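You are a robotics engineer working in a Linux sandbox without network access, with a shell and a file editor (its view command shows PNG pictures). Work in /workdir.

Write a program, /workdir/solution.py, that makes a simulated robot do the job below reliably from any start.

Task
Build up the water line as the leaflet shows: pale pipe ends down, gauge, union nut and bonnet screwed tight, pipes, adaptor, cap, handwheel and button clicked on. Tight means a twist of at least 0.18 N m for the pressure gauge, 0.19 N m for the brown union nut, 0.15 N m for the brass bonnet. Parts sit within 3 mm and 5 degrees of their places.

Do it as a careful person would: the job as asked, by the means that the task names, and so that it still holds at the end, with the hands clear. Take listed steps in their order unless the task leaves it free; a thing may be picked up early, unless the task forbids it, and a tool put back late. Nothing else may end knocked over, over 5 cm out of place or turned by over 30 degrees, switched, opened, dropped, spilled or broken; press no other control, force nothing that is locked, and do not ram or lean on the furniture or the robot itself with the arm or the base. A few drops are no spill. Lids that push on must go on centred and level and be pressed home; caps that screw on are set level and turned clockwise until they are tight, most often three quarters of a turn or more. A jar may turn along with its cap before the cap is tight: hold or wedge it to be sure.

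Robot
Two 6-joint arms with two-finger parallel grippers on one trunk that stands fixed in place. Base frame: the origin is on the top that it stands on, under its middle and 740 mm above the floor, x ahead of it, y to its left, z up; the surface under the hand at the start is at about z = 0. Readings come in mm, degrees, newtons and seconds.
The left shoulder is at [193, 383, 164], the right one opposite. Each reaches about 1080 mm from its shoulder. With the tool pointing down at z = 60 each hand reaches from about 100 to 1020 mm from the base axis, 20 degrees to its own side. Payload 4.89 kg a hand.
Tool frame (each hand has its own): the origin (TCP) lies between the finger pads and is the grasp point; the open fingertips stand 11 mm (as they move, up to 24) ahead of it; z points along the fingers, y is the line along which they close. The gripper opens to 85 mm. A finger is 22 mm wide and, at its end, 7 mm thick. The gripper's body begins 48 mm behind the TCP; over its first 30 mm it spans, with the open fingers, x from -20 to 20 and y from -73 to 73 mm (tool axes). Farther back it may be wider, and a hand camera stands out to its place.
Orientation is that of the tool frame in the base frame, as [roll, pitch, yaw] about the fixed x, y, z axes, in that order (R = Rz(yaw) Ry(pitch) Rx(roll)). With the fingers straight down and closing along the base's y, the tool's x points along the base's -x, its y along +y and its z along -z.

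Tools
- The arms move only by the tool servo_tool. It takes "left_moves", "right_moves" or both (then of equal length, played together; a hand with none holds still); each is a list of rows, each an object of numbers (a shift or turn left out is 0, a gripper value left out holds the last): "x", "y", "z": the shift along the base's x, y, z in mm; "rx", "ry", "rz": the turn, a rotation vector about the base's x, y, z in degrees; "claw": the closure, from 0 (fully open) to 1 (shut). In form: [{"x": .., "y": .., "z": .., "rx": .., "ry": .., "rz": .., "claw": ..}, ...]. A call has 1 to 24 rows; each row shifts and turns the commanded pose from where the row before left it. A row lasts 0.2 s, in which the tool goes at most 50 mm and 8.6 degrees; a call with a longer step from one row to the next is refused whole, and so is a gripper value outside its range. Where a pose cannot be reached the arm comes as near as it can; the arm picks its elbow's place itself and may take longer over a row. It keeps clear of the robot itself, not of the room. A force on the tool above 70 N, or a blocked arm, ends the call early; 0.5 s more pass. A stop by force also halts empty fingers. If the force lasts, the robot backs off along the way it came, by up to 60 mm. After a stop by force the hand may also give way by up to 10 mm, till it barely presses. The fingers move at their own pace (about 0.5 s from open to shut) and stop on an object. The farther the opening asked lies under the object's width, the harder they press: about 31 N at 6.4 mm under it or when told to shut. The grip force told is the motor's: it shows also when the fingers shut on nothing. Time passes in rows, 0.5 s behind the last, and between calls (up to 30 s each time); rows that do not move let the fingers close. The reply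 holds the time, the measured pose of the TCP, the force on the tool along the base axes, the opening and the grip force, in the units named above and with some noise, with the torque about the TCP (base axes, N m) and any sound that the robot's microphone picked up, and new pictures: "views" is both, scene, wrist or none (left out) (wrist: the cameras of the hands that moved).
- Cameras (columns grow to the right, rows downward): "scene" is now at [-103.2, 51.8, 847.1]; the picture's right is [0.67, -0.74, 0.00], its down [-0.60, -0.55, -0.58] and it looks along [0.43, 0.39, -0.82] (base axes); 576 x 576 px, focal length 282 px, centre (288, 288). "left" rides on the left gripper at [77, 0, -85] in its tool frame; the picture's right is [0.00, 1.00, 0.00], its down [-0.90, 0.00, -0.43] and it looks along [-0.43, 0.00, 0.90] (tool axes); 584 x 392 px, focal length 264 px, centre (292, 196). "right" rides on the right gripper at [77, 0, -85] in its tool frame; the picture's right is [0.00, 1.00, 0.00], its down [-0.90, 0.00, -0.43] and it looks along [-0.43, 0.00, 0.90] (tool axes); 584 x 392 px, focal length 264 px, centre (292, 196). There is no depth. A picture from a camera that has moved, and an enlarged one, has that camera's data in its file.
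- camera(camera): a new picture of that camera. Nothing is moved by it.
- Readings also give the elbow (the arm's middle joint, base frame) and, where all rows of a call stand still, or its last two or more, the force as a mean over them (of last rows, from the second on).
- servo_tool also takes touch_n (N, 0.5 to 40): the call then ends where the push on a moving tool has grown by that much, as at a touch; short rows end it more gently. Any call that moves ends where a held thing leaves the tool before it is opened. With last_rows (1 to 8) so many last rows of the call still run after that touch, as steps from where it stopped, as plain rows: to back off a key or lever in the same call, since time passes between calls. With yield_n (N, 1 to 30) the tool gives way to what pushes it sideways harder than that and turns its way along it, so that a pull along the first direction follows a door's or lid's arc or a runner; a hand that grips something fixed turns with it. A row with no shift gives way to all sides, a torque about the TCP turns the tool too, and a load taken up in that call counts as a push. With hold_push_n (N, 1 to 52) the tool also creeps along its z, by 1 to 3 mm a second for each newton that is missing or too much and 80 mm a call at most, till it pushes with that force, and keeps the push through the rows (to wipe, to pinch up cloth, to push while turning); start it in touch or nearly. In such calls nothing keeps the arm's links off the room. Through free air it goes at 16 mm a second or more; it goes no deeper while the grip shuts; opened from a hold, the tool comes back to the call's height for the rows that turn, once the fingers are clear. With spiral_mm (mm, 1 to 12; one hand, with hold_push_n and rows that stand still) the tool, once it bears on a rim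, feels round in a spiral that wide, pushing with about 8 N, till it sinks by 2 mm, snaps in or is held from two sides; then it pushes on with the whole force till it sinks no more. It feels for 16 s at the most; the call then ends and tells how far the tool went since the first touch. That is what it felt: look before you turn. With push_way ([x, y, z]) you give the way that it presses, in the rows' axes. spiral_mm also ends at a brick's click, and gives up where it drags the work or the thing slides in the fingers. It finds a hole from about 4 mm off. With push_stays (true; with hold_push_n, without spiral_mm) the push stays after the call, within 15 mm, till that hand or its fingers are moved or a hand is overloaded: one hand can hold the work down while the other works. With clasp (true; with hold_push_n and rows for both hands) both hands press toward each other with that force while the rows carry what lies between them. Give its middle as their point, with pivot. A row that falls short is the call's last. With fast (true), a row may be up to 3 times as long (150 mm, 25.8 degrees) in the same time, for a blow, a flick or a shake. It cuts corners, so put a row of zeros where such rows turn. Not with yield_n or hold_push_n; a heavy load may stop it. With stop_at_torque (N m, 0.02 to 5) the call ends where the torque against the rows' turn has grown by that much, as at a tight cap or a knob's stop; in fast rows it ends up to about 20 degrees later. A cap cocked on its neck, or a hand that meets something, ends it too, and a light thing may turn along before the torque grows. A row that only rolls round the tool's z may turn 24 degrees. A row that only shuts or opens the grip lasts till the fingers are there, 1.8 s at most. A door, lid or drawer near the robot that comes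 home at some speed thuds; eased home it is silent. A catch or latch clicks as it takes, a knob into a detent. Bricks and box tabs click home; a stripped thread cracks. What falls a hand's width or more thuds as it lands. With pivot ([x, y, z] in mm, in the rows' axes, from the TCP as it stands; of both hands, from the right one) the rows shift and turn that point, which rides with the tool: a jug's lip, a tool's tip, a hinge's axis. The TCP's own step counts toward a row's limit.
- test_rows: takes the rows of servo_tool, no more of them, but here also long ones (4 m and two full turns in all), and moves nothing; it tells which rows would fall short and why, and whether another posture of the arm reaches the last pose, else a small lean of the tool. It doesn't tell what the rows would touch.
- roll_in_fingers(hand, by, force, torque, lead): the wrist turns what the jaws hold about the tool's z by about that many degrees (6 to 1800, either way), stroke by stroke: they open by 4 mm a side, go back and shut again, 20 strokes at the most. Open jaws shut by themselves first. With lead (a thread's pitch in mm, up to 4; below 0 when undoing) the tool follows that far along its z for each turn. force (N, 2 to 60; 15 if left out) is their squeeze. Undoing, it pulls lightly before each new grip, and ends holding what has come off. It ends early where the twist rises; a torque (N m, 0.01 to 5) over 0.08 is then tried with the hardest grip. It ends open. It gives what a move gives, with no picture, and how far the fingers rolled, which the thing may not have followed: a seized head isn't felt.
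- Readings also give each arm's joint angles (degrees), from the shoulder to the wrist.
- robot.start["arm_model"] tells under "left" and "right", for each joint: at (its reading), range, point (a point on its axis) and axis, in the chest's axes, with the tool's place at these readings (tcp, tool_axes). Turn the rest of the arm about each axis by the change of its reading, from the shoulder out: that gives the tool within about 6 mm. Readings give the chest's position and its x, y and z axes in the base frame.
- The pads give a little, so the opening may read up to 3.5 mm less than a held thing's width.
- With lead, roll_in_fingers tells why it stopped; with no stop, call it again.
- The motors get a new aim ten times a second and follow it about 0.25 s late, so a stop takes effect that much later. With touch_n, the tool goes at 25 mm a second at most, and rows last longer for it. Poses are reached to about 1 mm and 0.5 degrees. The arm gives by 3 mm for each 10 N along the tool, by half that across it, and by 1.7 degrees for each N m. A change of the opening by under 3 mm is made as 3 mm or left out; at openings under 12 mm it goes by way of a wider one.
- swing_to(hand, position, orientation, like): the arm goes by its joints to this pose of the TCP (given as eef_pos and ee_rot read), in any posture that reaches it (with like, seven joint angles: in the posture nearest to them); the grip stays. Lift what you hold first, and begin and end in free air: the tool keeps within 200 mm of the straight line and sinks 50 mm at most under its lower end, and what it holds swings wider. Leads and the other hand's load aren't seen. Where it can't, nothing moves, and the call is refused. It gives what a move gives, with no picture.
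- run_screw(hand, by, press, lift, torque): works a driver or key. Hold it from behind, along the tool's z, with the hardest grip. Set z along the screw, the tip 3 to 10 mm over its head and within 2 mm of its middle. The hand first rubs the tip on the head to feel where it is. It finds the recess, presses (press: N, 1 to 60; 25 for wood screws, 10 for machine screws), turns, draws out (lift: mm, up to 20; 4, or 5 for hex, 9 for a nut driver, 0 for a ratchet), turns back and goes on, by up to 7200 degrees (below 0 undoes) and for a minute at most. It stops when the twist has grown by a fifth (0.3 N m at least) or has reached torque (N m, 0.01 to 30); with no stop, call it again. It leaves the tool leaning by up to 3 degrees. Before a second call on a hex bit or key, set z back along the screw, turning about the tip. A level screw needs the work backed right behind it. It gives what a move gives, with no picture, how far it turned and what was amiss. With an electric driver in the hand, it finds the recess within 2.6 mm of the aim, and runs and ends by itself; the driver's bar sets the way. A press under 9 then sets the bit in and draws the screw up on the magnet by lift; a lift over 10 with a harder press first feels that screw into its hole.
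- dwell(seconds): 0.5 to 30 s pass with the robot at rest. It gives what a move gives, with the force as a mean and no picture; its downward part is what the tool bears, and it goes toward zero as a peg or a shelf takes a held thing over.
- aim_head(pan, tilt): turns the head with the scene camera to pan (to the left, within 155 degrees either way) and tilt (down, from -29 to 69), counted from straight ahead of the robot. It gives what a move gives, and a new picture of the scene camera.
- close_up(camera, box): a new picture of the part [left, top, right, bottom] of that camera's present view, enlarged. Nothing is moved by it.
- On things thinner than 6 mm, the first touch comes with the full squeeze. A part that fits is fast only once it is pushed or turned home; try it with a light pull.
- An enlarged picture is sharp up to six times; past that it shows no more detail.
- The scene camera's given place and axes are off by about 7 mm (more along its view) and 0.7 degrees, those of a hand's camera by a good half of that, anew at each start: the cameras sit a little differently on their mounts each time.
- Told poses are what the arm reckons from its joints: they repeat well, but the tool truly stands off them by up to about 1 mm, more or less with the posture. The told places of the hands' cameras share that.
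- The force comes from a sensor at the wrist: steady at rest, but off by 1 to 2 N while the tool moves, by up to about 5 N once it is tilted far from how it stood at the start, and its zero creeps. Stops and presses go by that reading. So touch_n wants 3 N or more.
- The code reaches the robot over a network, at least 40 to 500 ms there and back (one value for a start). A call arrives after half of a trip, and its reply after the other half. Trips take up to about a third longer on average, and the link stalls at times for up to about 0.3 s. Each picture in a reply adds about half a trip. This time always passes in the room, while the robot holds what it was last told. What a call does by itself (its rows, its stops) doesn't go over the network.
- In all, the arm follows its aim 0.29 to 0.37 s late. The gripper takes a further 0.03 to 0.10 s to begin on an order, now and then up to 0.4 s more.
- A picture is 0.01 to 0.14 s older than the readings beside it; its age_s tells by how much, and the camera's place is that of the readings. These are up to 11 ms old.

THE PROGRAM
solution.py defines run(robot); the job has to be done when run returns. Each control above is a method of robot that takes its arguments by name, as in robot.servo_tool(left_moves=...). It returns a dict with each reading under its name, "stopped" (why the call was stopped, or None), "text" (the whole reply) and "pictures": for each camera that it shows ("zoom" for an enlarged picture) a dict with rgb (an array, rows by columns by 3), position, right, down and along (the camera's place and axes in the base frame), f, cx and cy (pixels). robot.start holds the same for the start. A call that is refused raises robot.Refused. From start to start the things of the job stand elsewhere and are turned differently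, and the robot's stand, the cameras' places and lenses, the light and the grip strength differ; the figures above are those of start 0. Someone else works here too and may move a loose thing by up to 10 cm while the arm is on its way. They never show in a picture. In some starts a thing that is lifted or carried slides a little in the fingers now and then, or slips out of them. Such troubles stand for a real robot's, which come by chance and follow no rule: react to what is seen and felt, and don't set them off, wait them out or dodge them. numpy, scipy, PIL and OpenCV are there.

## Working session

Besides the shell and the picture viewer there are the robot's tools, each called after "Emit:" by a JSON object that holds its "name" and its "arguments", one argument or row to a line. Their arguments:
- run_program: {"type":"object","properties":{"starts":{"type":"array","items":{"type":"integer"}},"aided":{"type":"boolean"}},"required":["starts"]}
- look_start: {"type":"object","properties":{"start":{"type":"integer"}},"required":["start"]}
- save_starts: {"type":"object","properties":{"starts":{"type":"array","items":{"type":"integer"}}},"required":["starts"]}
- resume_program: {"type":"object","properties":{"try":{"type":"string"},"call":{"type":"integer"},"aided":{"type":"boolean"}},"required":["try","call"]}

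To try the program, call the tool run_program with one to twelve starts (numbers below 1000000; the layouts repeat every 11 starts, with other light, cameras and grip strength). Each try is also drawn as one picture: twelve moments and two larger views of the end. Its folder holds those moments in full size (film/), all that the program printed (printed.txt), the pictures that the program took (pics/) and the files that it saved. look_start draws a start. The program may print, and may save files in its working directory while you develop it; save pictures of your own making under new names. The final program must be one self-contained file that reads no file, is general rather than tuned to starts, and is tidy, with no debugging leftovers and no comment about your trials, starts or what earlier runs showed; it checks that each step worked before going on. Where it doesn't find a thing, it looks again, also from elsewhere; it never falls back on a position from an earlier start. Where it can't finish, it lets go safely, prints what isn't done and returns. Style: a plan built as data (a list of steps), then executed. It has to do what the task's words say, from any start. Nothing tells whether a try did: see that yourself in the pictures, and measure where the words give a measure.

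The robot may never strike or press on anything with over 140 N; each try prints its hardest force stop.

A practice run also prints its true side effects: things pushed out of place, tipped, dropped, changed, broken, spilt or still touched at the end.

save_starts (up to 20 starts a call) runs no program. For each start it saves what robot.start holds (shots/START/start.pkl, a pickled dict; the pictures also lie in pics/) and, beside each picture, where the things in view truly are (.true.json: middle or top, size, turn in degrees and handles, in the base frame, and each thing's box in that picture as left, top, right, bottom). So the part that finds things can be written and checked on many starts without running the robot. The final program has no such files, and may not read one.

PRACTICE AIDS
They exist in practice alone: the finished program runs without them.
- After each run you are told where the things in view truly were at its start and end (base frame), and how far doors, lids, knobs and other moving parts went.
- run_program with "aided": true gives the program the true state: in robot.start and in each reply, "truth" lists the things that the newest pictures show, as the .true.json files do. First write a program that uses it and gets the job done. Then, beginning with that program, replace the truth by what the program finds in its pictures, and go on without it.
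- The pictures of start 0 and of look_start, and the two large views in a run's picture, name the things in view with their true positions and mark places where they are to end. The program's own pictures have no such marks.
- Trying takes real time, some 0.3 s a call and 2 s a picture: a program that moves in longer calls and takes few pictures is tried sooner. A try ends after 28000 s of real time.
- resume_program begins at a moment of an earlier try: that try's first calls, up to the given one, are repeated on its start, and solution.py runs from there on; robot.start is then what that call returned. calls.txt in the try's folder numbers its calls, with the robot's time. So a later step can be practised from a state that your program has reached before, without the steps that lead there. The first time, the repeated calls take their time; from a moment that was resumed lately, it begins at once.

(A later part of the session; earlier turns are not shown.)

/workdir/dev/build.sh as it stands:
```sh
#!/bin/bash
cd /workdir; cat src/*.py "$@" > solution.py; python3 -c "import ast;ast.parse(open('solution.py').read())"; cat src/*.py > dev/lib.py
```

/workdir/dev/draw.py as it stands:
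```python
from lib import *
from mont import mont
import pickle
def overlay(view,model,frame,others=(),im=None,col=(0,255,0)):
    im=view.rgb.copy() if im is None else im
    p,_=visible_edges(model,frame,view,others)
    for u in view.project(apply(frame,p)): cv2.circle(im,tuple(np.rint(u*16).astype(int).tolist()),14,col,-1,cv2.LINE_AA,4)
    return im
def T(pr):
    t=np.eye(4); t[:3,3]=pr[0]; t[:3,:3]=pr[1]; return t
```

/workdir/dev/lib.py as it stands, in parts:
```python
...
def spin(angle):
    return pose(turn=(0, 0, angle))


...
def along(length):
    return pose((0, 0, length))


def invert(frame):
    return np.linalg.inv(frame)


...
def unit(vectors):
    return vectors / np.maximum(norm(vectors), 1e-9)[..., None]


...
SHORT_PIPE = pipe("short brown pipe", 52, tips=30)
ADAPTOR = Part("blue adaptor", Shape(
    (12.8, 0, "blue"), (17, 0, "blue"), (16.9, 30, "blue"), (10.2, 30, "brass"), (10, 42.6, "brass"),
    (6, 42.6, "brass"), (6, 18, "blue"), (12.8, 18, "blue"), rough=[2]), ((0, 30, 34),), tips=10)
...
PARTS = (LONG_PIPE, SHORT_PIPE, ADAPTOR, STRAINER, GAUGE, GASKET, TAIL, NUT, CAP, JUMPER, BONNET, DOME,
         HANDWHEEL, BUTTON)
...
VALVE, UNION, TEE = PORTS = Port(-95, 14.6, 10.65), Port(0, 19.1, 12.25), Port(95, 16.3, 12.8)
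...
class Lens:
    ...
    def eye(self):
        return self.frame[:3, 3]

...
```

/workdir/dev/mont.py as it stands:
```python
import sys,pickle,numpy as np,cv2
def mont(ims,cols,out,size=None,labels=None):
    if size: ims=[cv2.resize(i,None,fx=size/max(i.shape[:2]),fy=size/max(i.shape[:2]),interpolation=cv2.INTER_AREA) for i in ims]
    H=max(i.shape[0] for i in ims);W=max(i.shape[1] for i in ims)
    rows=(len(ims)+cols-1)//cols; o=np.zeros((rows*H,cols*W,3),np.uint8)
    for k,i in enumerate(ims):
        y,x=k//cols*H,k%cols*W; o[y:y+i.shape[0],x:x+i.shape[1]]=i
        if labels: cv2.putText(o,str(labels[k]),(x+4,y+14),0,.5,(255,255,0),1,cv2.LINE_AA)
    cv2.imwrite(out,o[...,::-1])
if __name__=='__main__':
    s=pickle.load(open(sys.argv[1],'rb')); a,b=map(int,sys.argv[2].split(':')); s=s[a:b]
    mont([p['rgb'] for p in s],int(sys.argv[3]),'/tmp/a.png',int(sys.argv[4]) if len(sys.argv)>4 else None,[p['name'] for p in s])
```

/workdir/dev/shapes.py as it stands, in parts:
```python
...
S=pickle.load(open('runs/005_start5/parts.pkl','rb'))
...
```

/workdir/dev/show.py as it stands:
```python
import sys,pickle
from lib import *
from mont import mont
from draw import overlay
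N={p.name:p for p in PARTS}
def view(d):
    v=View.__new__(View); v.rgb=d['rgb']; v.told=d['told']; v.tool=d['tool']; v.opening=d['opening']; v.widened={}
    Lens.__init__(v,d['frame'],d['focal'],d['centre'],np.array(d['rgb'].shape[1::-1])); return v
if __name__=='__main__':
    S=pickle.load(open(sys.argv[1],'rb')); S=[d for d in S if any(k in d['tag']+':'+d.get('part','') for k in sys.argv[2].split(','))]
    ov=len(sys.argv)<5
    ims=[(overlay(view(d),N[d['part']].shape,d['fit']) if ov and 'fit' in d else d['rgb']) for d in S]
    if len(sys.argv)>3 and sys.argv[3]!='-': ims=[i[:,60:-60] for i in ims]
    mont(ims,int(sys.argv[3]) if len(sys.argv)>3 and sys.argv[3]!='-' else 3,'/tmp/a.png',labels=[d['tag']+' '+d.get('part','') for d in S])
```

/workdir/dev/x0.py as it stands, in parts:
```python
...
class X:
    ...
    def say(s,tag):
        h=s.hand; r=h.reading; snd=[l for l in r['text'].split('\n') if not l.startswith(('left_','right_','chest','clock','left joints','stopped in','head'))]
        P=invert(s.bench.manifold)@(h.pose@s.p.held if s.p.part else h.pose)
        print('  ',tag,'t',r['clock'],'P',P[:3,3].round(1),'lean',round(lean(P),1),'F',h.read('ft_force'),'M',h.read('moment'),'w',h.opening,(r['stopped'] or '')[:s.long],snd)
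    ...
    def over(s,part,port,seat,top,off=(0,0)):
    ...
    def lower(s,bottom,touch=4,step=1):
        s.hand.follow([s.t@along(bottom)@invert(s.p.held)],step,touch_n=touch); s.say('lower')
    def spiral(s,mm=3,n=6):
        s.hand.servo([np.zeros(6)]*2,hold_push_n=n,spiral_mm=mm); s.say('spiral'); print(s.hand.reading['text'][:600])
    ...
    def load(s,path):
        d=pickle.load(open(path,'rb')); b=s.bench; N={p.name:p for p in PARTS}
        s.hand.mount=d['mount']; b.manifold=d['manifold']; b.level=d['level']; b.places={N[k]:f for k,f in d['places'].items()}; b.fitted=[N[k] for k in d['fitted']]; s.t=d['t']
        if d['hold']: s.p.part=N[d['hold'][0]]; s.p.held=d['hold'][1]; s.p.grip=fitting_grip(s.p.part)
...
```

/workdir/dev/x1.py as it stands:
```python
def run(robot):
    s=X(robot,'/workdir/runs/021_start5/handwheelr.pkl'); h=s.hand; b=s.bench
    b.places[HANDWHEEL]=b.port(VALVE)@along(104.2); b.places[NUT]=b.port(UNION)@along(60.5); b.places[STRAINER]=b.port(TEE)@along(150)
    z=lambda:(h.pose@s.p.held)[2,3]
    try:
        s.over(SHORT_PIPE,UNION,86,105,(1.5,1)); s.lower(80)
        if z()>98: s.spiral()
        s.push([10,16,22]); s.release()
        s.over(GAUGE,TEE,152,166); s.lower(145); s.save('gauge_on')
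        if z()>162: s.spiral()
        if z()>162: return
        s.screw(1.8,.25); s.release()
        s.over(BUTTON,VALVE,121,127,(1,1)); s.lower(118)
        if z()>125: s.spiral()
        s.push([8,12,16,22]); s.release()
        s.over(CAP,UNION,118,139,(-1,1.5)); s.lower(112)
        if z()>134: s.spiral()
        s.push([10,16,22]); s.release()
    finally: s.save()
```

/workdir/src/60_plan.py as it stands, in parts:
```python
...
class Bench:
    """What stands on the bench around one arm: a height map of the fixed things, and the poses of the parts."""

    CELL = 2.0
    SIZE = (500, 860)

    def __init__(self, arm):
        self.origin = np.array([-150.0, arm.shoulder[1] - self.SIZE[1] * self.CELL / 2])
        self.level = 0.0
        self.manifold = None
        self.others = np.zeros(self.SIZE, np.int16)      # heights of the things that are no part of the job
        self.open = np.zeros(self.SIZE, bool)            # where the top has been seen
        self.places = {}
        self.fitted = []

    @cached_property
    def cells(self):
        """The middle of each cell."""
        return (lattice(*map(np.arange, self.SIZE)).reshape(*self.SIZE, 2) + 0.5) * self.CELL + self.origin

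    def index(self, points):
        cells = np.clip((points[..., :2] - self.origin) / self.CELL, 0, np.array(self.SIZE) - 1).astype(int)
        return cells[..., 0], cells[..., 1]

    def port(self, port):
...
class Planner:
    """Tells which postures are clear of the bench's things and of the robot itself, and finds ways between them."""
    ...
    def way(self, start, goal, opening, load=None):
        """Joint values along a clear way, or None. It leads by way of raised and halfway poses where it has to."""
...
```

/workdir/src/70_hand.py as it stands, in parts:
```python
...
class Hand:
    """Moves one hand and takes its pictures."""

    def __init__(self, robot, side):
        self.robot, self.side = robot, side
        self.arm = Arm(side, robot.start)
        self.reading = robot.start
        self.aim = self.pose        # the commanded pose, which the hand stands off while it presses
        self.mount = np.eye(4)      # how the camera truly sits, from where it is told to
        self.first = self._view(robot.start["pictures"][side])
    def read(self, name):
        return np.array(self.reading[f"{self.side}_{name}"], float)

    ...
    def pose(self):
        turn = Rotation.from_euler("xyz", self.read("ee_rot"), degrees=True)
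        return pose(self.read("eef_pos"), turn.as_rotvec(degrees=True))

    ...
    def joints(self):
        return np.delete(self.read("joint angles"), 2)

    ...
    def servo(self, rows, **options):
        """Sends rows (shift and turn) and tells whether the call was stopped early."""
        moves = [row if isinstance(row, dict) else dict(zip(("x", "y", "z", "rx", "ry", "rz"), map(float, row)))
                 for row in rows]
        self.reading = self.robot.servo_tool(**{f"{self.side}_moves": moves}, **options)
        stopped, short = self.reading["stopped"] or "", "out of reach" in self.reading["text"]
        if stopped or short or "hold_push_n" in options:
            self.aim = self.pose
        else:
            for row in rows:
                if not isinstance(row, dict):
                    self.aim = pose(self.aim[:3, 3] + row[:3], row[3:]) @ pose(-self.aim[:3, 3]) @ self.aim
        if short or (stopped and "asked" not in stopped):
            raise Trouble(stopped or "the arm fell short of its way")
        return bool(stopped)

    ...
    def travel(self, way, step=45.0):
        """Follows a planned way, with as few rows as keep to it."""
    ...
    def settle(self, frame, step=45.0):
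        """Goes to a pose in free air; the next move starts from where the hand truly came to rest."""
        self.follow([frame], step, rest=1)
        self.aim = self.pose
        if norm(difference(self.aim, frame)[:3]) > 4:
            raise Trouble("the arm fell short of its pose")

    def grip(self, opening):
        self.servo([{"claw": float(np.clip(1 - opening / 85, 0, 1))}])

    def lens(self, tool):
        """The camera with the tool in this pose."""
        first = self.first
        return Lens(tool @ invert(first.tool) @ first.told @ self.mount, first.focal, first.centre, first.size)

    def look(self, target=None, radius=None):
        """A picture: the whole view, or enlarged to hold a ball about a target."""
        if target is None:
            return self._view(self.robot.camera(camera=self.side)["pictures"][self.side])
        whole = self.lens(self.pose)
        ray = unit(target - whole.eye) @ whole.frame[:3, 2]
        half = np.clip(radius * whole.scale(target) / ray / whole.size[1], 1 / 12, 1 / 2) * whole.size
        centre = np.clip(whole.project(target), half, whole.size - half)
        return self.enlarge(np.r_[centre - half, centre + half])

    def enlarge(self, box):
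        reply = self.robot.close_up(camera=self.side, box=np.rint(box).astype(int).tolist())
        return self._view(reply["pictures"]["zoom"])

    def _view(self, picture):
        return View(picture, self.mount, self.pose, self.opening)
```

Emit:
{"name": "resume_program", "arguments": {
  "try": "021_start5",
  "call": 588,
  "aided": true
}}

```text
start 5: the program crashed; ended at 1009 s after 49 calls; force stops 0; side effects: wl stub is still touched; picture: runs/023_start5/film.png
truly, at the start (base frame, mm): orange strainer washer middle [475.0, 490.0, 8.0], turned 168.0 degrees; black union gasket middle [403.0, 503.0, 6.0], turned -70.0 degrees; brown union tail middle [344.0, 634.0, 18.0], turned -17.0 degrees; brass jumper middle [407.0, 274.0, 15.0], turned 95.0 degrees; chrome cover dome middle [219.0, 141.0, 12.0], turned -123.0 degrees; long brown pipe middle [298.0, 744.0, 13.0], turned 79.0 degrees; blue adaptor middle [465.0, 640.0, 17.0], turned 85.0 degrees; brass bonnet middle [518.0, 125.0, 13.0], turned 47.0 degrees; brown union nut middle [263.0, 529.0, 12.0], turned 106.0 degrees; pressure gauge middle [152.0, 650.0, 23.0], turned -35.0 degrees; short brown pipe middle [467.0, 354.0, 13.0], turned -153.0 degrees; red handwheel middle [271.0, 381.0, 11.0], turned -10.0 degrees; white test cap middle [232.0, 636.0, 13.0], turned -93.0 degrees; blue index button middle [293.0, 160.0, 7.0], turned -154.0 degrees; red cement tile middle [440.0, -5.0, 8.0], turned -85.0 degrees; blue cement tile middle [355.0, -5.0, 8.0], turned 94.0 degrees
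truly, at the end (base frame, mm): orange strainer washer middle [340.0, 520.0, 158.0], turned -41.0 degrees; brown union tail middle [340.0, 425.0, 87.0], turned -45.0 degrees; chrome cover dome middle [340.0, 330.0, 76.0], turned -135.0 degrees; long brown pipe middle [340.0, 520.0, 95.0], turned 152.0 degrees; blue adaptor middle [340.0, 520.0, 140.0], turned 100.0 degrees; brown union nut middle [340.0, 425.0, 72.0], turned 31.0 degrees; pressure gauge middle [152.0, 650.0, 23.0], turned -35.0 degrees; short brown pipe middle [341.0, 425.0, 113.0], turned 80.0 degrees; red handwheel middle [340.0, 330.0, 115.0], turned -51.0 degrees; white test cap middle [232.0, 636.0, 13.0], turned -93.0 degrees; blue index button middle [293.0, 160.0, 7.0], turned -154.0 degrees; leaflet middle [617.0, 435.0, 133.0], turned -91.0 degrees; leaflet middle [614.0, -280.0, 133.0], turned -90.0 degrees; front edge trim middle [225.0, -300.0, 8.0], turned -90.0 degrees; orange socket tester middle [300.0, 825.0, 35.0], turned -90.0 degrees; white dimmer knob middle [230.0, 820.0, 8.0], turned -90.0 degrees
 measured short brown pipe [ 0.04 -0.3   0.  ] 0.85
 in hand short brown pipe [-0.55 -1.14  0.78] [ 0.  0. -0.] 0.83 w 24.9 40.4
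   stood t 938.5 P [  55.5 -232.8   81.2] lean 172.2 F [-0.5  0.4  0.1] M [-0.05 -0.07 -0.03] w 37.5  ['stops so far: 1, the hardest at 70 N']
  stood lean 89.8 [355.1 191.3  11.5]
  MOVED short brown pipe ([381.0, 200.0, 12.0], 90, 90.0)
TROUBLE moved
 measured short brown pipe [-0.18 -0.63  0.  ] 0.83
 in hand short brown pipe [-0.63 -0.1   1.32] [ 0.1  0.2 -0.1] 0.92 w 24.3 41.1
   stood t 979.5 P [  68.8 -240.    87.7] lean 120.1 F [-0.6  1.   2.8] M [ 0.26 -0.27  0.13] w 37.2  ['stops so far: 1, the hardest at 70 N']
  stood lean 0.2 [380.5 131.4   0.4]
 measured short brown pipe [-0.51 -0.34  0.  ] 0.79
 in hand short brown pipe [-0.49  0.32  0.37] [ 0.5 -0.   0. ] 0.87 w 24.9 41.0
 receiver [-0.01 -0.17  0.  ] 0.71
   over t 1000.5 P [  1.8   0.5 106.5] lean 0.2 F [-0.3  0.1  0.6] M [ 0.01 -0.03  0.  ] w 24.9  ['stops so far: 1, the hardest at 70 N']
   lower t 1002.7 P [  2.1   1.3 102.8] lean 0.5 F [-0.2 -0.5  1.6] M [ 0.08 -0.02  0.  ] w 24.9 stopped in row 7 (left hand): the force on the tool changed  ['stops so far: 1, the hardest at 70 N']
Traceback (most recent call last):
  File "solution.py", line 1226, in run
    if z()>98: s.spiral()
               ~~~~~~~~^^
  File "solution.py", line 1172, in spiral
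    s.hand.servo([np.zeros(6)]*2,hold_push_n=n,spiral_mm=mm); s.say('spiral'); print(s.hand.reading['text'][:600])
    ~~~~~~~~~~~~^^^^^^^^^^^^^^^^^^^^^^^^^^^^^^^^^^^^^^^^^^^^
  File "solution.py", line 885, in servo
    raise Trouble(stopped or "the arm fell short of its way")
<run_path>.Trouble: stopped in row 2 (left hand): it sank and bears again, or is held from two sides; the commanded pose is now the measured one
```

```bash
cd /workdir; cat runs/023_start5/printed.txt | grep -v "^left_\|^right_\|^chest\|^clock" | cut -c1-260 | sed "s/\['stops so far: 1, the hardest at 70 N'\]//; s/stopped in row/row/" | head -150
```

```text
 measured short brown pipe [ 0.04 -0.3   0.  ] 0.85
 in hand short brown pipe [-0.55 -1.14  0.78] [ 0.  0. -0.] 0.83 w 24.9 40.4
   stood t 938.5 P [  55.5 -232.8   81.2] lean 172.2 F [-0.5  0.4  0.1] M [-0.05 -0.07 -0.03] w 37.5  
  stood lean 89.8 [355.1 191.3  11.5]
  MOVED short brown pipe ([381.0, 200.0, 12.0], 90, 90.0)
TROUBLE moved
 measured short brown pipe [-0.18 -0.63  0.  ] 0.83
 in hand short brown pipe [-0.63 -0.1   1.32] [ 0.1  0.2 -0.1] 0.92 w 24.3 41.1
   stood t 979.5 P [  68.8 -240.    87.7] lean 120.1 F [-0.6  1.   2.8] M [ 0.26 -0.27  0.13] w 37.2  
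  stood lean 0.2 [380.5 131.4   0.4]
 measured short brown pipe [-0.51 -0.34  0.  ] 0.79
 in hand short brown pipe [-0.49  0.32  0.37] [ 0.5 -0.   0. ] 0.87 w 24.9 41.0
 receiver [-0.01 -0.17  0.  ] 0.71
   over t 1000.5 P [  1.8   0.5 106.5] lean 0.2 F [-0.3  0.1  0.6] M [ 0.01 -0.03  0.  ] w 24.9  
   lower t 1002.7 P [  2.1   1.3 102.8] lean 0.5 F [-0.2 -0.5  1.6] M [ 0.08 -0.02  0.  ] w 24.9 row 7 (left hand): the force on the tool changed  
Traceback (most recent call last):
  File "solution.py", line 1226, in run
    if z()>98: s.spiral()
               ~~~~~~~~^^
  File "solution.py", line 1172, in spiral
    s.hand.servo([np.zeros(6)]*2,hold_push_n=n,spiral_mm=mm); s.say('spiral'); print(s.hand.reading['text'][:600])
    ~~~~~~~~~~~~^^^^^^^^^^^^^^^^^^^^^^^^^^^^^^^^^^^^^^^^^^^^
  File "solution.py", line 885, in servo
    raise Trouble(stopped or "the arm fell short of its way")
<run_path>.Trouble: row 2 (left hand): it sank and bears again, or is held from two sides; the commanded pose is now the measured one
```

```bash
cd /workdir; tail -2 runs/023_start5/log.txt | cut -c1-700; tail -4 runs/023_start5/calls.txt; python3 - <<'E'
s=open('src/70_hand.py').read()
s=s.replace('''if short or (stopped and "asked" not in stopped):''','''if short or (stopped and "asked" not in stopped and "spiral_mm" not in options):''')
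open('src/70_hand.py','w').write(s)
s=open('dev/x1.py').read()
s=s.replace("021_start5/handwheelr.pkl","023_start5/state.pkl").replace("""        s.over(SHORT_PIPE,UNION,86,105,(1.5,1)); s.lower(80)
        if z()>98: s.spiral()
""","        s.say('resumed')\n")
open('dev/x1.py','w').write(s)
E
dev/build.sh dev/x0.py dev/x1.py
```

```text
1002.7 24 [-0.3, 0.1, -23.6, 0.1, -0.1, -0.2]  {'touch_n': 4} -> [341.7, 425.0, 158.5] [-0.2, -0.5, 1.6] 24.9 [-29.1, -32.2, 0.0, 140.7, 109.4, 90.3, -148.3] ['stops so far: 1, the hardest at 70 N', "stopped in row 7 (left hand): the force on the tool changed by as much as was asked; the commanded pose now lies on the row's line, as far along as the tool got"]
1008.7 2 [0.0, 0.0, 0.0, 0.0, 0.0, 0.0]  {'hold_push_n': 6, 'spiral_mm': 3} -> [340.4, 423.2, 142.1] [-0.1, -0.2, 1.0] 24.9 [-29.1, -30.8, 0.0, 142.5, 111.7, 90.1, -148.3] ['the left tool went since the first touch: [-1.6, -1.8, -15.9]', 'stops so far: 1, the hardest at 70 N', 'stopped in row 2 (left hand): it sank and bears again, or is held from two sides; the commanded pose is now the measured one']
634 998.7 s servo_tool
635 1000.5 s servo_tool
636 1002.7 s servo_tool
637 1008.7 s servo_tool
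```

Emit:
{"name": "resume_program", "arguments": {
  "try": "023_start5",
  "call": 637,
  "aided": true
}}

```text
start 5: the program ran to its end; ended at 1262 s after 170 calls; force stops 0; side effects: none; picture: runs/024_start5/film.png
truly, at the start (base frame, mm): orange strainer washer middle [475.0, 490.0, 8.0], turned 168.0 degrees; black union gasket middle [403.0, 503.0, 6.0], turned -70.0 degrees; brown union tail middle [344.0, 634.0, 18.0], turned -17.0 degrees; brass jumper middle [407.0, 274.0, 15.0], turned 95.0 degrees; chrome cover dome middle [219.0, 141.0, 12.0], turned -123.0 degrees; long brown pipe middle [298.0, 744.0, 13.0], turned 79.0 degrees; blue adaptor middle [465.0, 640.0, 17.0], turned 85.0 degrees; brass bonnet middle [518.0, 125.0, 13.0], turned 47.0 degrees; brown union nut middle [263.0, 529.0, 12.0], turned 106.0 degrees; pressure gauge middle [152.0, 650.0, 23.0], turned -35.0 degrees; short brown pipe middle [467.0, 354.0, 13.0], turned -153.0 degrees; red handwheel middle [271.0, 381.0, 11.0], turned -10.0 degrees; white test cap middle [232.0, 636.0, 13.0], turned -93.0 degrees; blue index button middle [293.0, 160.0, 7.0], turned -154.0 degrees; red cement tile middle [440.0, -5.0, 8.0], turned -85.0 degrees; blue cement tile middle [355.0, -5.0, 8.0], turned 94.0 degrees
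truly, at the end (base frame, mm): brown union tail middle [341.0, 425.0, 87.0], turned -45.0 degrees; chrome cover dome middle [340.0, 330.0, 76.0], turned -135.0 degrees; long brown pipe middle [340.0, 520.0, 95.0], turned 152.0 degrees; blue adaptor middle [340.0, 520.0, 141.0], turned 40.0 degrees; brown union nut middle [340.0, 425.0, 72.0], turned 31.0 degrees; pressure gauge middle [341.0, 519.0, 177.0], turned -168.0 degrees; short brown pipe middle [341.0, 425.0, 112.0], turned 80.0 degrees; red handwheel middle [340.0, 330.0, 115.0], turned -51.0 degrees; white test cap middle [341.0, 425.0, 133.0], turned -108.0 degrees; blue index button middle [340.0, 330.0, 129.0], turned -123.0 degrees; leaflet middle [617.0, 435.0, 133.0], turned -91.0 degrees; leaflet middle [614.0, -280.0, 133.0], turned -90.0 degrees; green cross spacer middle [260.0, 15.0, 13.0], turned -66.0 degrees; blue cement tile middle [355.0, -5.0, 8.0], turned 94.0 degrees; red cement tile middle [440.0, -5.0, 8.0], turned -85.0 degrees
_moment: [0.12, -0.03, -0.02]
left_width: 16.8
left_grasp_force: 40.8
left_joint angles: [-9.5, -28.4, 0.0, 139.6, 110.7, 89.5, 80.9]
left_elbow: [-138.1, 380.0, 537.9]
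right_eef_pos: [399.7, -419.7, 349.7]
right_ee_rot: [179.9, 0.1, 180.0]
right_ft_force: [-0.4, 0.7, -0.5]
right_mean force: [-0.66, 0.69, -0.61]
right_moment: [-0.11, -0.06, -0.02]
right_width: 85.2
right_grasp_force: 0.0
right_joint angles: [-23.3, -24.8, 0.0, 108.6, 83.9
   push 8 t 1195.4 P [ -0.7 -95.6 122.3] lean 0.4 F [-0.5 -0.3  1.1] M [ 0.08 -0.03 -0.01] w 16.8 stopped in row 4 (left hand): the force on the tool changed  ['stops so far: 1, the hardest at 70 N']
   push 12 t 1197.1 P [ -0.8 -95.6 122.3] lean 0.5 F [-0.5 -0.2  1.4] M [ 0.09 -0.02 -0.02] w 16.8 stopped in row 5 (left hand): the force on the tool changed  ['stops so far: 1, the hardest at 70 N']
   push 16 t 1199.1 P [ -0.8 -95.6 122.3] lean 0.5 F [-0.9 -0.4  1.3] M [ 0.11 -0.03 -0.02] w 16.8 stopped in row 6 (left hand): the force on the tool changed  ['stops so far: 1, the hardest at 70 N']
   push 22 t 1201.5 P [ -0.7 -95.7 122.3] lean 0.4 F [-0.9 -0.5  1.9] M [ 0.13 -0.01 -0.02] w 16.8 stopped in row 9 (left hand): the force on the tool changed  ['stops so far: 1, the hardest at 70 N']
   open t 1204.6 P [ -0.6 -95.1 203.2] lean 179.3 F [ 0.  -0.2  0.1] M [ 0.04  0.01 -0.03] w 29.7  ['stops so far: 1, the hardest at 70 N']
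 CHECK blue index button [ -1.   -95.19 121.96] lean 0.6 0.94 truth ([340.0, 330.0, 129.0], [122.0, 135.0], 0, -123.0) clock 1213.9
 measured white test cap [-0.77  1.    0.  ] 0.96
 in hand white test cap [-0.06  0.49  0.12] [0.1 0.  0. ] 0.94 w 32.1 40.6
 receiver [ 0.98 -0.06  0.  ] 0.79
   over t 1238.1 P [  0.9   1.2 141.2] lean 0.3 F [-0.3 -0.3  0. ] M [ 0.06 -0.04 -0.01] w 32.1  ['stops so far: 1, the hardest at 70 N']
   lower t 1243.3 P [  0.3   0.7 121.2] lean 0.3 F [-0.7 -0.7  1. ] M [ 0.03 -0.04  0.  ] w 32.1 stopped in row 23 (left hand): the force on the tool changed ['stops so far: 1, the hardest at 70 N']
   push 10 t 1245.1 P [  0.7   0.7 120. ] lean 0.3 F [-2.6 -1.9 -1.3] M [-0.03  0.04 -0.02] w 32.1 stopped in row 6 (left hand): the force on the tool changed  ['heard: snap', 'stops so far: 1, the hardest at 70 N']
   open t 1248.2 P [  0.5   1.4 201.8] lean 179.9 F [-0.3 -0.2 -0.1] M [ 0.04 -0.05 -0.03] w 44.7  ['stops so far: 1, the hardest at 70 N']
 CHECK white test cap [  0.6    0.08 120.6 ] lean 0.3 0.86 truth ([341.0, 425.0, 133.0], [120.0, 146.0], 0, -108.0) clock 1261.5
```

```bash
cd /workdir; cat runs/024_start5/printed.txt | grep -v "^left_\|^right_\|^chest\|^clock" | cut -c1-200 | sed "s/\['stops so far: 1, the hardest at 70 N'\]//; s/stopped in row/row/" | head -70
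```

```text
   resumed t 1008.7 P [ 0.2 -1.2 86.8] lean 0.5 F [-0.1 -0.2  1. ] M [ 0.04 -0.02 -0.01] w 24.9 row 2 (left hand): it sank and bears again, or is ['the left tool went since the first touch:
   push 10 t 1010.5 P [ 0.4 -1.2 86.8] lean 0.5 F [-0.5 -0.4  1.9] M [ 0.06 -0.05 -0.02] w 24.9 row 5 (left hand): the force on the tool changed  
   push 16 t 1012.6 P [ 0.6 -1.1 85.6] lean 0.5 F [-0.5  0.4 -0.2] M [ 0.   -0.09 -0.01] w 24.9 row 7 (left hand): the force on the tool changed  ['heard: snap', 'stops so far: 1, the harde
   open t 1015.7 P [  0.2  -0.8 191.5] lean 179.9 F [-0.7  0.   0.1] M [ 0.02 -0.08 -0.02] w 37.2  
 CHECK short brown pipe [ 0.6  -0.31 86.4 ] lean 0.5 0.78 truth ([341.0, 425.0, 112.0], [86.0, 138.0], 0, 79.0) clock 1026.1
 measured pressure gauge [-0.42  0.37  0.  ] 0.94
 in hand pressure gauge [ 0.64  0.51 -0.65] [0.5 0.1 0. ] 0.98 w 51.9 40.2
 receiver [ 1.08 -0.38  0.  ] 0.98
   over t 1050.3 P [  1.2  95.5 167.7] lean 0.2 F [-0.2 -0.3 -0.3] M [ 0.07 -0.04 -0.04] w 51.9  
   lower t 1053.1 P [  0.5  95.4 159.2] lean 0.2 F [-1.3  0.1  1.5] M [ 0.11  0.1  -0.01] w 51.9 row 11 (left hand): the force on the tool changed 
range -240 60
   turn -90 t 1055.2 P [  0.9  95.7 158.7] lean 0.6 F [-3.5  4.5  0. ] M [ 0.18  0.23 -0.01] w 51.9  
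      roll 14.9 (176.0, [158.0, 205.0])
      axis [0.06 0.43]
   turn -120 t 1064.0 P [ -0.   95.5 158.7] lean 0.9 F [-4.9  0.8  3.2] M [0.15 0.29 0.  ] w 52.5  
      roll 14.8 (56.0, [158.0, 204.0])
      axis [-0.23  0.2 ]
   turn -120 t 1072.3 P [ -0.1  95.1 157.4] lean 0.7 F [-5.2  0.6  3. ] M [0.15 0.26 0.  ] w 52.5  
      roll 14.6 (-64.0, [157.0, 203.0])
      axis [-0.25  0.19]
   turn -120 t 1080.7 P [  0.3  94.3 156.8] lean 0.7 F [-7.2 -0.5  1.6] M [-0.02  0.3   0.02] w 51.9  
      roll 14.4 (175.0, [156.0, 203.0])
      axis [-0.39  0.19]
   turn -120 t 1089.1 P [  1.6  94.7 156. ] lean 0.4 F [-5.5  0.6  3.1] M [-0.04  0.24  0.02] w 52.5  
      roll 14.6 (55.0, [155.0, 203.0])
      axis [-0.27  0.2 ]
   turn -120 t 1097.5 P [  2.5  95.2 155.8] lean 0.2 F [-2.   2.2  3.1] M [ 0.1  -0.02 -0.01] w 52.8  
      roll 14.7 (-65.0, [154.0, 203.0])
      axis [-0.04  0.18]
   turn -120 t 1105.7 P [  2.7  96.1 154.5] lean 0.2 F [0.5 5.5 0.3] M [ 0.3  -0.1  -0.03] w 52.5  
      roll 14.4 (176.0, [154.0, 203.0])
      axis [0.2  0.27]
   turn -120 t 1114.1 P [  2.2  96.6 154. ] lean 0.6 F [-0.5  5.8  0.5] M [ 0.27 -0.04  0.  ] w 52.5  
      roll 14.3 (55.0, [153.0, 202.0])
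      axis [0.16 0.32]
   turn -120 t 1122.5 P [  1.9  96.2 153.5] lean 0.4 F [-2.6  3.9  2.8] M [ 0.24  0.07 -0.01] w 52.5  
      roll 14.8 (-65.0, [153.0, 200.0])
      axis [-0.01  0.29]
   turn -120 t 1130.5 P [  1.5  96.8 152.5] lean 0.1 F [-0.8 -1.2  0.6] M [ 0.17  0.01 -0.08] w 52.5 row 5 (left hand): the torque grew by the amount  ['stops so far: 1, the hardest at 70 N
      roll 88.4 (-109.0, [153.0, 201.0])
total -1080.0000000000002
   turn -3 t 1131.7 P [  1.4  96.8 152.5] lean 0.1 F [-0.5 -0.7  0.4] M [ 0.07 -0.06  0.06] w 52.5  
      roll 85.7 (-112.0, [153.0, 201.0])
   turn -3 t 1133.0 P [  1.4  96.8 152.5] lean 0.2 F [-0.3 -0.5  0.4] M [ 0.03 -0.08  0.04] w 52.5  
      roll 82.5 (-115.0, [153.0, 201.0])
   turn -3 t 1134.2 P [  1.6  96.7 152.4] lean 0.2 F [-0.4 -0.4  0. ] M [ 0.06 -0.09  0.09] w 52.5  
      roll 79.6 (-118.0, [153.0, 201.0])
   turn -3 t 1135.4 P [  1.5  96.6 152.4] lean 0.2 F [-0.1 -0.5  0.3] M [ 0.05 -0.08  0.1 ] w 52.5  
      roll 76.8 (-120.0, [153.0, 201.0])
   turn -3 t 1136.7 P [  1.5  96.7 152.4] lean 0.2 F [ 0.1 -0.7  0.5] M [ 0.05 -0.04  0.1 ] w 52.5  
      roll 73.5 (-124.0, [153.0, 201.0])
   turn -3 t 1137.9 P [  1.6  96.6 152.4] lean 0.3 F [-0.3 -0.6  0.6] M [ 0.04 -0.08  0.15] w 52.5  
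      roll 70.7 (-126.0, [153.0, 201.0])
   turn -3 t 1139.2 P [  1.5  96.6 152.4] lean 0.3 F [ 0.2 -0.5  0.6] M [ 0.06 -0.03  0.11] w 52.5  
      roll 67.6 (-130.0, [153.0, 201.0])
   turn -3 t 1140.4 P [  1.6  96.6 152.4] lean 0.4 F [ 0.1 -1.   0.3] M [ 0.11 -0.06  0.13] w 52.5  
      roll 64.8 (-132.0, [153.0, 201.0])
   turn -3 t 1141.7 P [  1.4  96.4 152.4] lean 0.5 F [ 2.2  0.3 -0.1] M [ 0.13 -0.17  0.13] w 52.5  
      roll 61.6 (-135.0, [153.0, 200.0])
   turn -3 t 1143.0 P [  1.6  96.6 152.4] lean 0.5 F [1.5 0.3 0. ] M [ 0.09 -0.2   0.12] w 52.5  
      roll 58.9 (-138.0, [153.0, 200.0])
   turn -3 t 1144.2 P [  1.8  96.6 152.6] lean 0.2 F [0.9 0.6 0.2] M [ 0.08 -0.28  0.14] w 52.5  
      roll 56.0 (-141.0, [153.0, 201.0])
   turn -3 t 1145.7 P [  1.6  96.5 152.6] lean 0.4 F [3.1 1.  0.1] M [ 0.2  -0.36  0.16] w 52.5  
      roll 52.7 (-145.0, [153.0, 200.0])
   turn -3 t 1146.9 P [  1.6  96.5 152.6] lean 0.5 F [3.5 0.9 0.2] M [ 0.18 -0.28  0.17] w 52.5  
      roll 49.9 (-147.0, [153.0, 200.0])
   turn -3 t 1148.2 P [  1.6  96.4 152.6] lean 0.5 F [3.5 1.1 0.1] M [ 0.16 -0.29  0.16] w 52.5  
      roll 46.8 (-150.0, [153.0, 200.0])
   turn -3 t 1149.4 P [  1.6  96.1 152.6] lean 0.5 F [3.2 1.7 0. ] M [ 0.07 -0.32  0.16] w 52.5  
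```

```bash
cd /workdir; cat runs/024_start5/printed.txt | grep -v "^left_\|^right_\|^chest\|^clock" | cut -c1-260 | sed "s/\['stops so far: 1, the hardest at 70 N'\]//; s/stopped in row/row/" | sed -n 71,92p; cd dev; python3 show.py ../runs/024_start5/shots.pkl gauge,recv 4
```

```text
      roll 44.0 (-153.0, [153.0, 200.0])
   turn -3 t 1150.7 P [  1.6  96.1 152.6] lean 0.6 F [3.4 0.8 0.1] M [ 0.18 -0.31  0.16] w 52.5  
      roll 40.9 (-156.0, [153.0, 200.0])
   turn -3 t 1152.0 P [  1.6  95.9 152.6] lean 0.5 F [3.3 1.9 0.2] M [ 0.11 -0.32  0.17] w 52.5  
      roll 38.3 (-159.0, [153.0, 200.0])
   turn -3 t 1153.2 P [  1.6  95.8 152.6] lean 0.5 F [2.8 1.4 0.1] M [ 0.13 -0.32  0.14] w 52.5  
      roll 35.2 (-162.0, [153.0, 200.0])
   turn -3 t 1154.5 P [  1.5  95.7 152.6] lean 0.5 F [3.3 1.1 0.1] M [ 0.15 -0.3   0.12] w 52.5  
      roll 32.1 (-165.0, [153.0, 200.0])
   turn -3 t 1155.8 P [  1.2  95.4 152.5] lean 0.5 F [3.5 1.4 0. ] M [ 0.12 -0.22  0.14] w 51.9  
      roll 29.3 (-168.0, [153.0, 200.0])
   open t 1159.2 P [  2.1  96.7 250.5] lean 179.1 F [ 0.   0.2 -0.3] M [ 0.    0.01 -0.05] w 65.1  
 CHECK pressure gauge [  1.07  94.66 154.21] lean 1.4 0.91 truth ([341.0, 519.0, 177.0], [153.0, 200.0], 1, -168.0) clock 1167.3
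 measured blue index button [ 0.32 -0.24  0.  ] 0.97
 in hand blue index button [ 0.23  0.   -0.76] [ 0.1 -0.   0. ] 1.0 w 16.8 41.0
 receiver [-0.82 -0.    0.  ] 0.83
   over t 1187.8 P [  0.5 -93.4 129.5] lean 0.5 F [ 0.  -0.2  0.3] M [ 0.04  0.01 -0.01] w 16.8  
   lower t 1189.5 P [  1.  -93.9 126.7] lean 0.5 F [-0.5 -0.3  0.7] M [ 0.05 -0.08 -0.01] w 16.8 row 5 (left hand): the force on the tool changed  
   spiral t 1193.9 P [ -0.8 -95.5 122.3] lean 0.3 F [-0.3 -0.6  1. ] M [ 0.12 -0.03 -0.02] w 16.8 row 2 (left hand): it sank and bears again, or is ['the left tool went since the first touch: [-1.8, -1.3, -4.3]', 'heard: snap', 'stops so far: 1, the
   push 8 t 1195.4 P [ -0.7 -95.6 122.3] lean 0.4 F [-0.5 -0.3  1.1] M [ 0.08 -0.03 -0.01] w 16.8 row 4 (left hand): the force on the tool changed  
   push 12 t 1197.1 P [ -0.8 -95.6 122.3] lean 0.5 F [-0.5 -0.2  1.4] M [ 0.09 -0.02 -0.02] w 16.8 row 5 (left hand): the force on the tool changed  
   push 16 t 1199.1 P [ -0.8 -95.6 122.3] lean 0.5 F [-0.9 -0.4  1.3] M [ 0.11 -0.03 -0.02] w 16.8 row 6 (left hand): the force on the tool changed  
```

View /tmp/a.png

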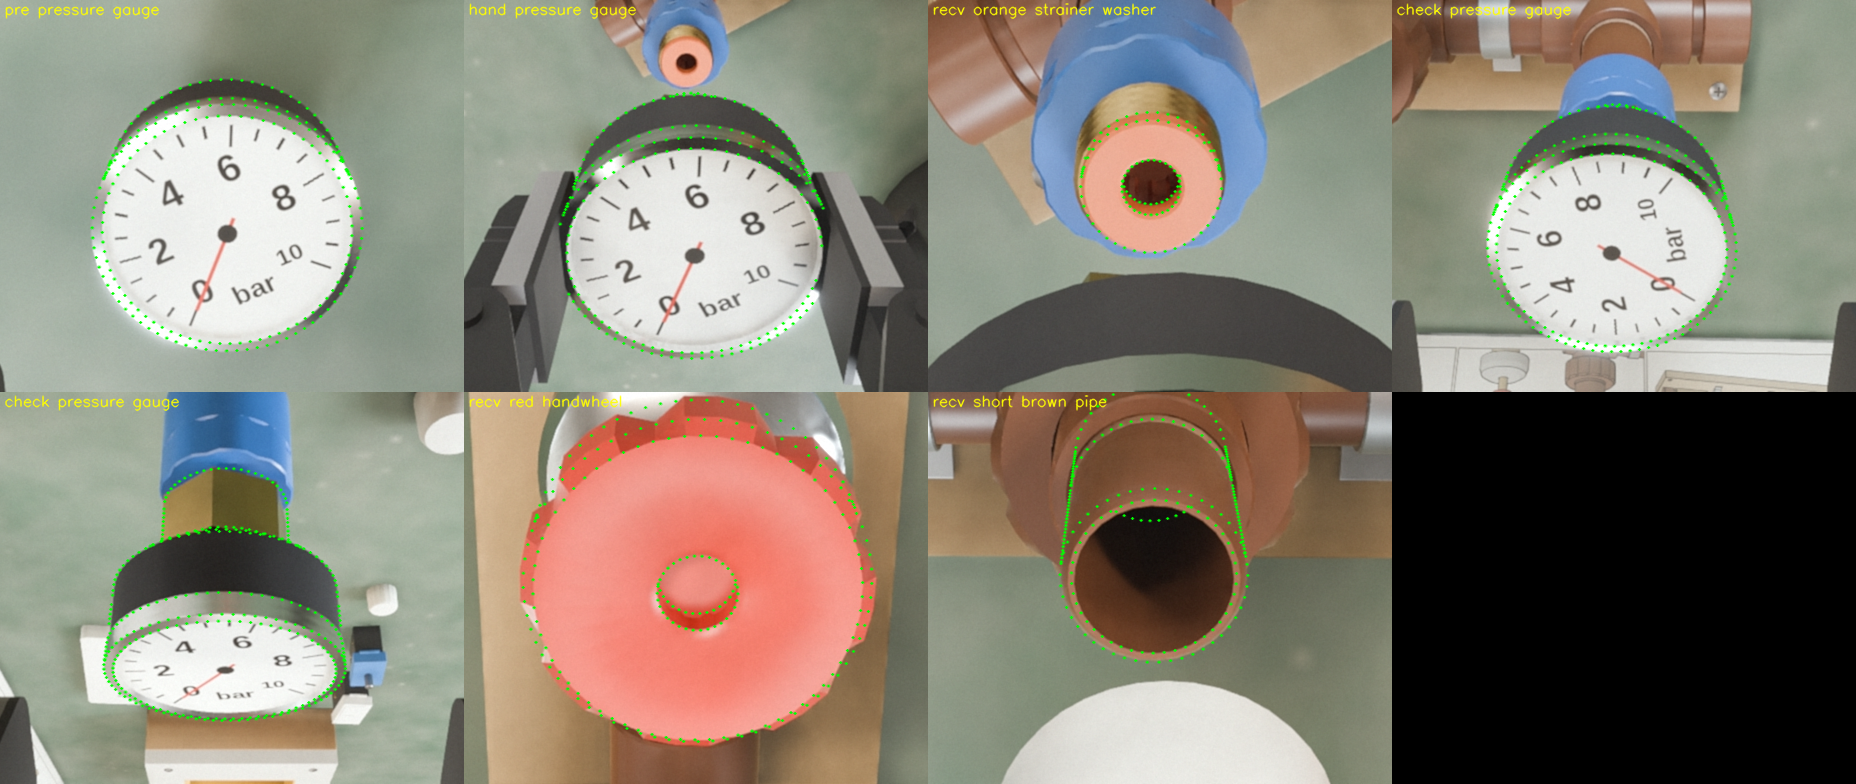

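```bash
cd /workdir
python3 - <<'E'
s=open('src/60_plan.py').read()
a=s.index('    CELL = 2.0'); b=s.index('    @cached_property\n    def cells')
s=s[:a]+'''    CELL = 2.0
    SIZE = (480, 1100)
    ORIGIN = np.array([-150.0, -1100.0])
    TALLEST = 280

    def __init__(self):
        self.level = 0.0
        self.manifold = None
        self.others = np.full(self.SIZE, self.TALLEST, np.int16)      # heights of all that is no part of the job
        self.places = {}
        self.fitted = []

'''+s[b:]
s=s.replace("self.origin","self.ORIGIN").replace("What stands on the bench around one arm:","What stands on the bench:")
open('src/60_plan.py','w').write(s)
s=open('src/70_hand.py').read()
s=s.replace('''    def look(self, target=None''','''    def facing(self, eye, target, heading):
        """The tool's pose that turns the camera from a place toward a target, with the fingers to this heading."""
        ahead = unit(np.subtract(target, eye))
        right = unit(np.cross(spin(heading)[:3, 0], ahead))
        camera = pose(eye)
        camera[:3, :3] = np.column_stack([right, np.cross(ahead, right), ahead])
        return camera @ invert(self.lens(np.eye(4)).frame)

    def panorama(self):
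        """The whole view at twice the sharpness, from four enlarged quarters."""
        width, height = self.first.size // 2
        tiles = [[self._zoom([x, y, x + width, y + height]) for x in (0, width)] for y in (0, height)]
        rgb = np.vstack([np.hstack([tile["rgb"] for tile in row]) for row in tiles])
        return self._view({**tiles[0][0], "rgb": rgb})

    def look(self, target=None''')
s=s.replace('''        return self.enlarge(np.r_[centre - half, centre + half])

    def enlarge(self, box):
        reply = self.robot.close_up(camera=self.side, box=np.rint(box).astype(int).tolist())
        return self._view(reply["pictures"]["zoom"])
''','''        return self._view(self._zoom(np.r_[centre - half, centre + half]))

    def _zoom(self, box):
        return self.robot.close_up(camera=self.side, box=np.rint(box).astype(int).tolist())["pictures"]["zoom"]
''')
open('src/70_hand.py','w').write(s)
E
cat > dev/s1.py <<'E'
import pickle
SURVEY=[((150,-400),(200,-330)),((300,-150),(280,-130)),((300,150),(280,130)),((150,400),(200,330)),((560,330),(400,280)),((590,0),(400,0)),((560,-330),(400,-280))]
def dump(v,**k): return dict(rgb=v.rgb,told=v.told,frame=v.frame,focal=v.focal,centre=v.centre,tool=v.tool,opening=v.opening,**k)
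def run(robot):
    b=Bench(); H={s:Hand(robot,s) for s in('left','right')}; S=[]; T={}
    def go(h,f):
        w=Planner(h.arm,b).way(h.joints,h.arm.joints([f])[0],h.opening); h.travel(w)
    def shot(h,tag):
        S.append(dump(h.panorama(),tag=tag,side=h.side,joints=h.joints))
        for t in robot.camera(camera=h.side)['truth']: T[t['name'],tuple(t['centre'])]=t
    for s,h in H.items():
        print(s,h.pose[:3,3].round())
        h.settle(along(350-h.pose[2,3])@h.pose); h.grip(14)
        c=h.arm.shoulder*[1,1,0]+[280,0,0]
        go(h,h.facing(c+[0,0,480],c,0)); shot(h,'over')
    y=np.mean([t['centre'][1] for t in T.values() if t['name'] in [p.name for p in PARTS]]); h=H['left' if y>0 else 'right']; y0=424 if y>0 else -280; print(y)
    for e,t in SURVEY:
        e=np.array([60+e[0],y0+e[1],450]); t=np.array([60+t[0],y0+t[1],0]); d=e-h.arm.shoulder
        try: go(h,h.facing(e,t,.5*np.degrees(np.arctan2(d[1],d[0])))); shot(h,'survey')
        except Exception as x: print('skip',e,repr(x))
    pickle.dump(dict(shots=S,truth=list(T.values()),start={k:v for k,v in robot.start.items() if k!='pictures'}),open('survey.pkl','wb'))
E
dev/build.sh dev/s1.py
```

```text
(no output)
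```

Emit:
{"name": "run_program", "arguments": {
  "starts": [0,1],
  "aided": true
}}

```text
start 0: the program ran to its end; ended at 58 s after 48 calls; force stops 0; side effects: none; picture: runs/025_start0/film.png
truly, at the start (base frame, mm): orange strainer washer middle [411.0, 508.0, 8.0], turned 0.0 degrees; black union gasket middle [147.0, 696.0, 6.0], turned 123.0 degrees; brown union tail middle [179.0, 589.0, 18.0], turned -28.0 degrees; chrome cover dome middle [61.0, 264.0, 12.0], turned 90.0 degrees; long brown pipe middle [256.0, 608.0, 13.0], turned -121.0 degrees; blue adaptor middle [367.0, 322.0, 17.0], turned -54.0 degrees; brass bonnet middle [367.0, 94.0, 13.0], turned -74.0 degrees; brown union nut middle [222.0, 141.0, 12.0], turned -81.0 degrees; pressure gauge middle [344.0, 712.0, 23.0], turned -81.0 degrees; short brown pipe middle [162.0, 482.0, 13.0], turned -131.0 degrees; red handwheel middle [361.0, 197.0, 11.0], turned -62.0 degrees; white test cap middle [525.0, 608.0, 13.0], turned 73.0 degrees; orange socket tester middle [250.0, 775.0, 35.0], turned -90.0 degrees; white dimmer knob middle [180.0, 770.0, 8.0], turned -90.0 degrees; blue dimmer module middle [180.0, 840.0, 21.0], turned -85.0 degrees; white cover plate middle [335.0, 885.0, 6.0], turned -95.0 degrees
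truly, at the end (base frame, mm): orange strainer washer middle [411.0, 508.0, 8.0], turned 0.0 degrees; black union gasket middle [147.0, 696.0, 6.0], turned 123.0 degrees; brown union tail middle [179.0, 589.0, 18.0], turned -28.0 degrees; brass jumper middle [232.0, 317.0, 15.0], turned 106.0 degrees; chrome cover dome middle [61.0, 264.0, 12.0], turned 90.0 degrees; long brown pipe middle [256.0, 608.0, 13.0], turned -121.0 degrees; blue adaptor middle [367.0, 322.0, 17.0], turned -54.0 degrees; brass bonnet middle [367.0, 94.0, 13.0], turned -74.0 degrees; brown union nut middle [222.0, 141.0, 12.0], turned -81.0 degrees; pressure gauge middle [344.0, 712.0, 23.0], turned -81.0 degrees; short brown pipe middle [162.0, 482.0, 13.0], turned -131.0 degrees; red handwheel middle [361.0, 197.0, 11.0], turned -62.0 degrees; white test cap middle [525.0, 608.0, 13.0], turned 73.0 degrees; leaflet middle [563.0, 348.0, 133.0], turned -91.0 degrees; leaflet middle [564.0, -330.0, 133.0], turned -90.0 degrees; front edge trim middle [175.0, -350.0, 8.0], turned -90.0 degrees
left [298. 772. 276.]
right [466.  89. 265.]
404.0
skip [650 424 450] Trouble('stopped in row 16 (left hand): the arm was blocked (forearm on something outside); the commanded pose is now the measured one')
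skip [620  94 450] Trouble('stopped in row 3 (left hand): the arm was blocked (forearm on something outside); the commanded pose is now the measured one')

start 1: the program ran to its end; ended at 42 s after 48 calls; force stops 0; side effects: none; picture: runs/025_start1/film.png
truly, at the start (base frame, mm): orange strainer washer middle [276.0, 2.0, 8.0], turned -152.0 degrees; black union gasket middle [150.0, -320.0, 6.0], turned 3.0 degrees; brown union tail middle [206.0, -276.0, 18.0], turned 173.0 degrees; brass jumper middle [516.0, -544.0, 15.0], turned -32.0 degrees; chrome cover dome middle [433.0, -477.0, 12.0], turned -3.0 degrees; long brown pipe middle [244.0, -218.0, 13.0], turned 174.0 degrees; blue adaptor middle [364.0, 103.0, 17.0], turned -6.0 degrees; pressure gauge middle [281.0, -64.0, 23.0], turned -1.0 degrees; short brown pipe middle [123.0, -129.0, 13.0], turned 74.0 degrees; red handwheel middle [306.0, -564.0, 11.0], turned 5.0 degrees; white test cap middle [413.0, -150.0, 13.0], turned 119.0 degrees; blue index button middle [456.0, -418.0, 7.0], turned 9.0 degrees; orange socket tester middle [300.0, 125.0, 35.0], turned -90.0 degrees; red cement tile middle [355.0, -790.0, 8.0], turned 177.0 degrees; blue cement tile middle [440.0, -790.0, 8.0], turned 3.0 degrees; leaflet middle [614.0, -980.0, 133.0], turned -90.0 degrees
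truly, at the end (base frame, mm): orange strainer washer middle [276.0, 2.0, 8.0], turned -152.0 degrees; black union gasket middle [150.0, -320.0, 6.0], turned 3.0 degrees; brown union tail middle [206.0, -276.0, 18.0], turned 173.0 degrees; brass jumper middle [516.0, -544.0, 15.0], turned -32.0 degrees; chrome cover dome middle [433.0, -477.0, 12.0], turned -3.0 degrees; long brown pipe middle [244.0, -218.0, 13.0], turned 174.0 degrees; blue adaptor middle [364.0, 103.0, 17.0], turned -6.0 degrees; brass bonnet middle [239.0, -348.0, 13.0], turned 88.0 degrees; brown union nut middle [289.0, -459.0, 12.0], turned -53.0 degrees; pressure gauge middle [281.0, -64.0, 23.0], turned -1.0 degrees; short brown pipe middle [123.0, -129.0, 13.0], turned 74.0 degrees; red handwheel middle [306.0, -564.0, 11.0], turned 5.0 degrees; white test cap middle [413.0, -150.0, 13.0], turned 119.0 degrees; blue index button middle [456.0, -418.0, 7.0], turned 9.0 degrees; leaflet middle [607.0, -266.0, 133.0], turned -90.0 degrees; leaflet middle [614.0, 430.0, 133.0], turned -90.0 degrees
left [474.  11. 288.]
right [ 395. -877.  319.]
-275.85714285714283
skip [ 650 -280  450] Trouble('stopped in row 18 (right hand): the arm was blocked (forearm on something outside); the commanded pose is now the measured one')
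skip [ 620 -610  450] Trouble('stopped in row 3 (right hand): the arm was blocked (forearm on something outside); the commanded pose is now the measured one')
```

```bash
cd /workdir/dev; python3 - <<'E'
from show import *
import glob
f=sorted(glob.glob('../runs/*_start0/survey.pkl'))[-1]; S=pickle.load(open(f,'rb'))['shots']
mont([d['rgb'] for d in S],3,'/tmp/a.png',520)
E
```

```text
(no output)
```

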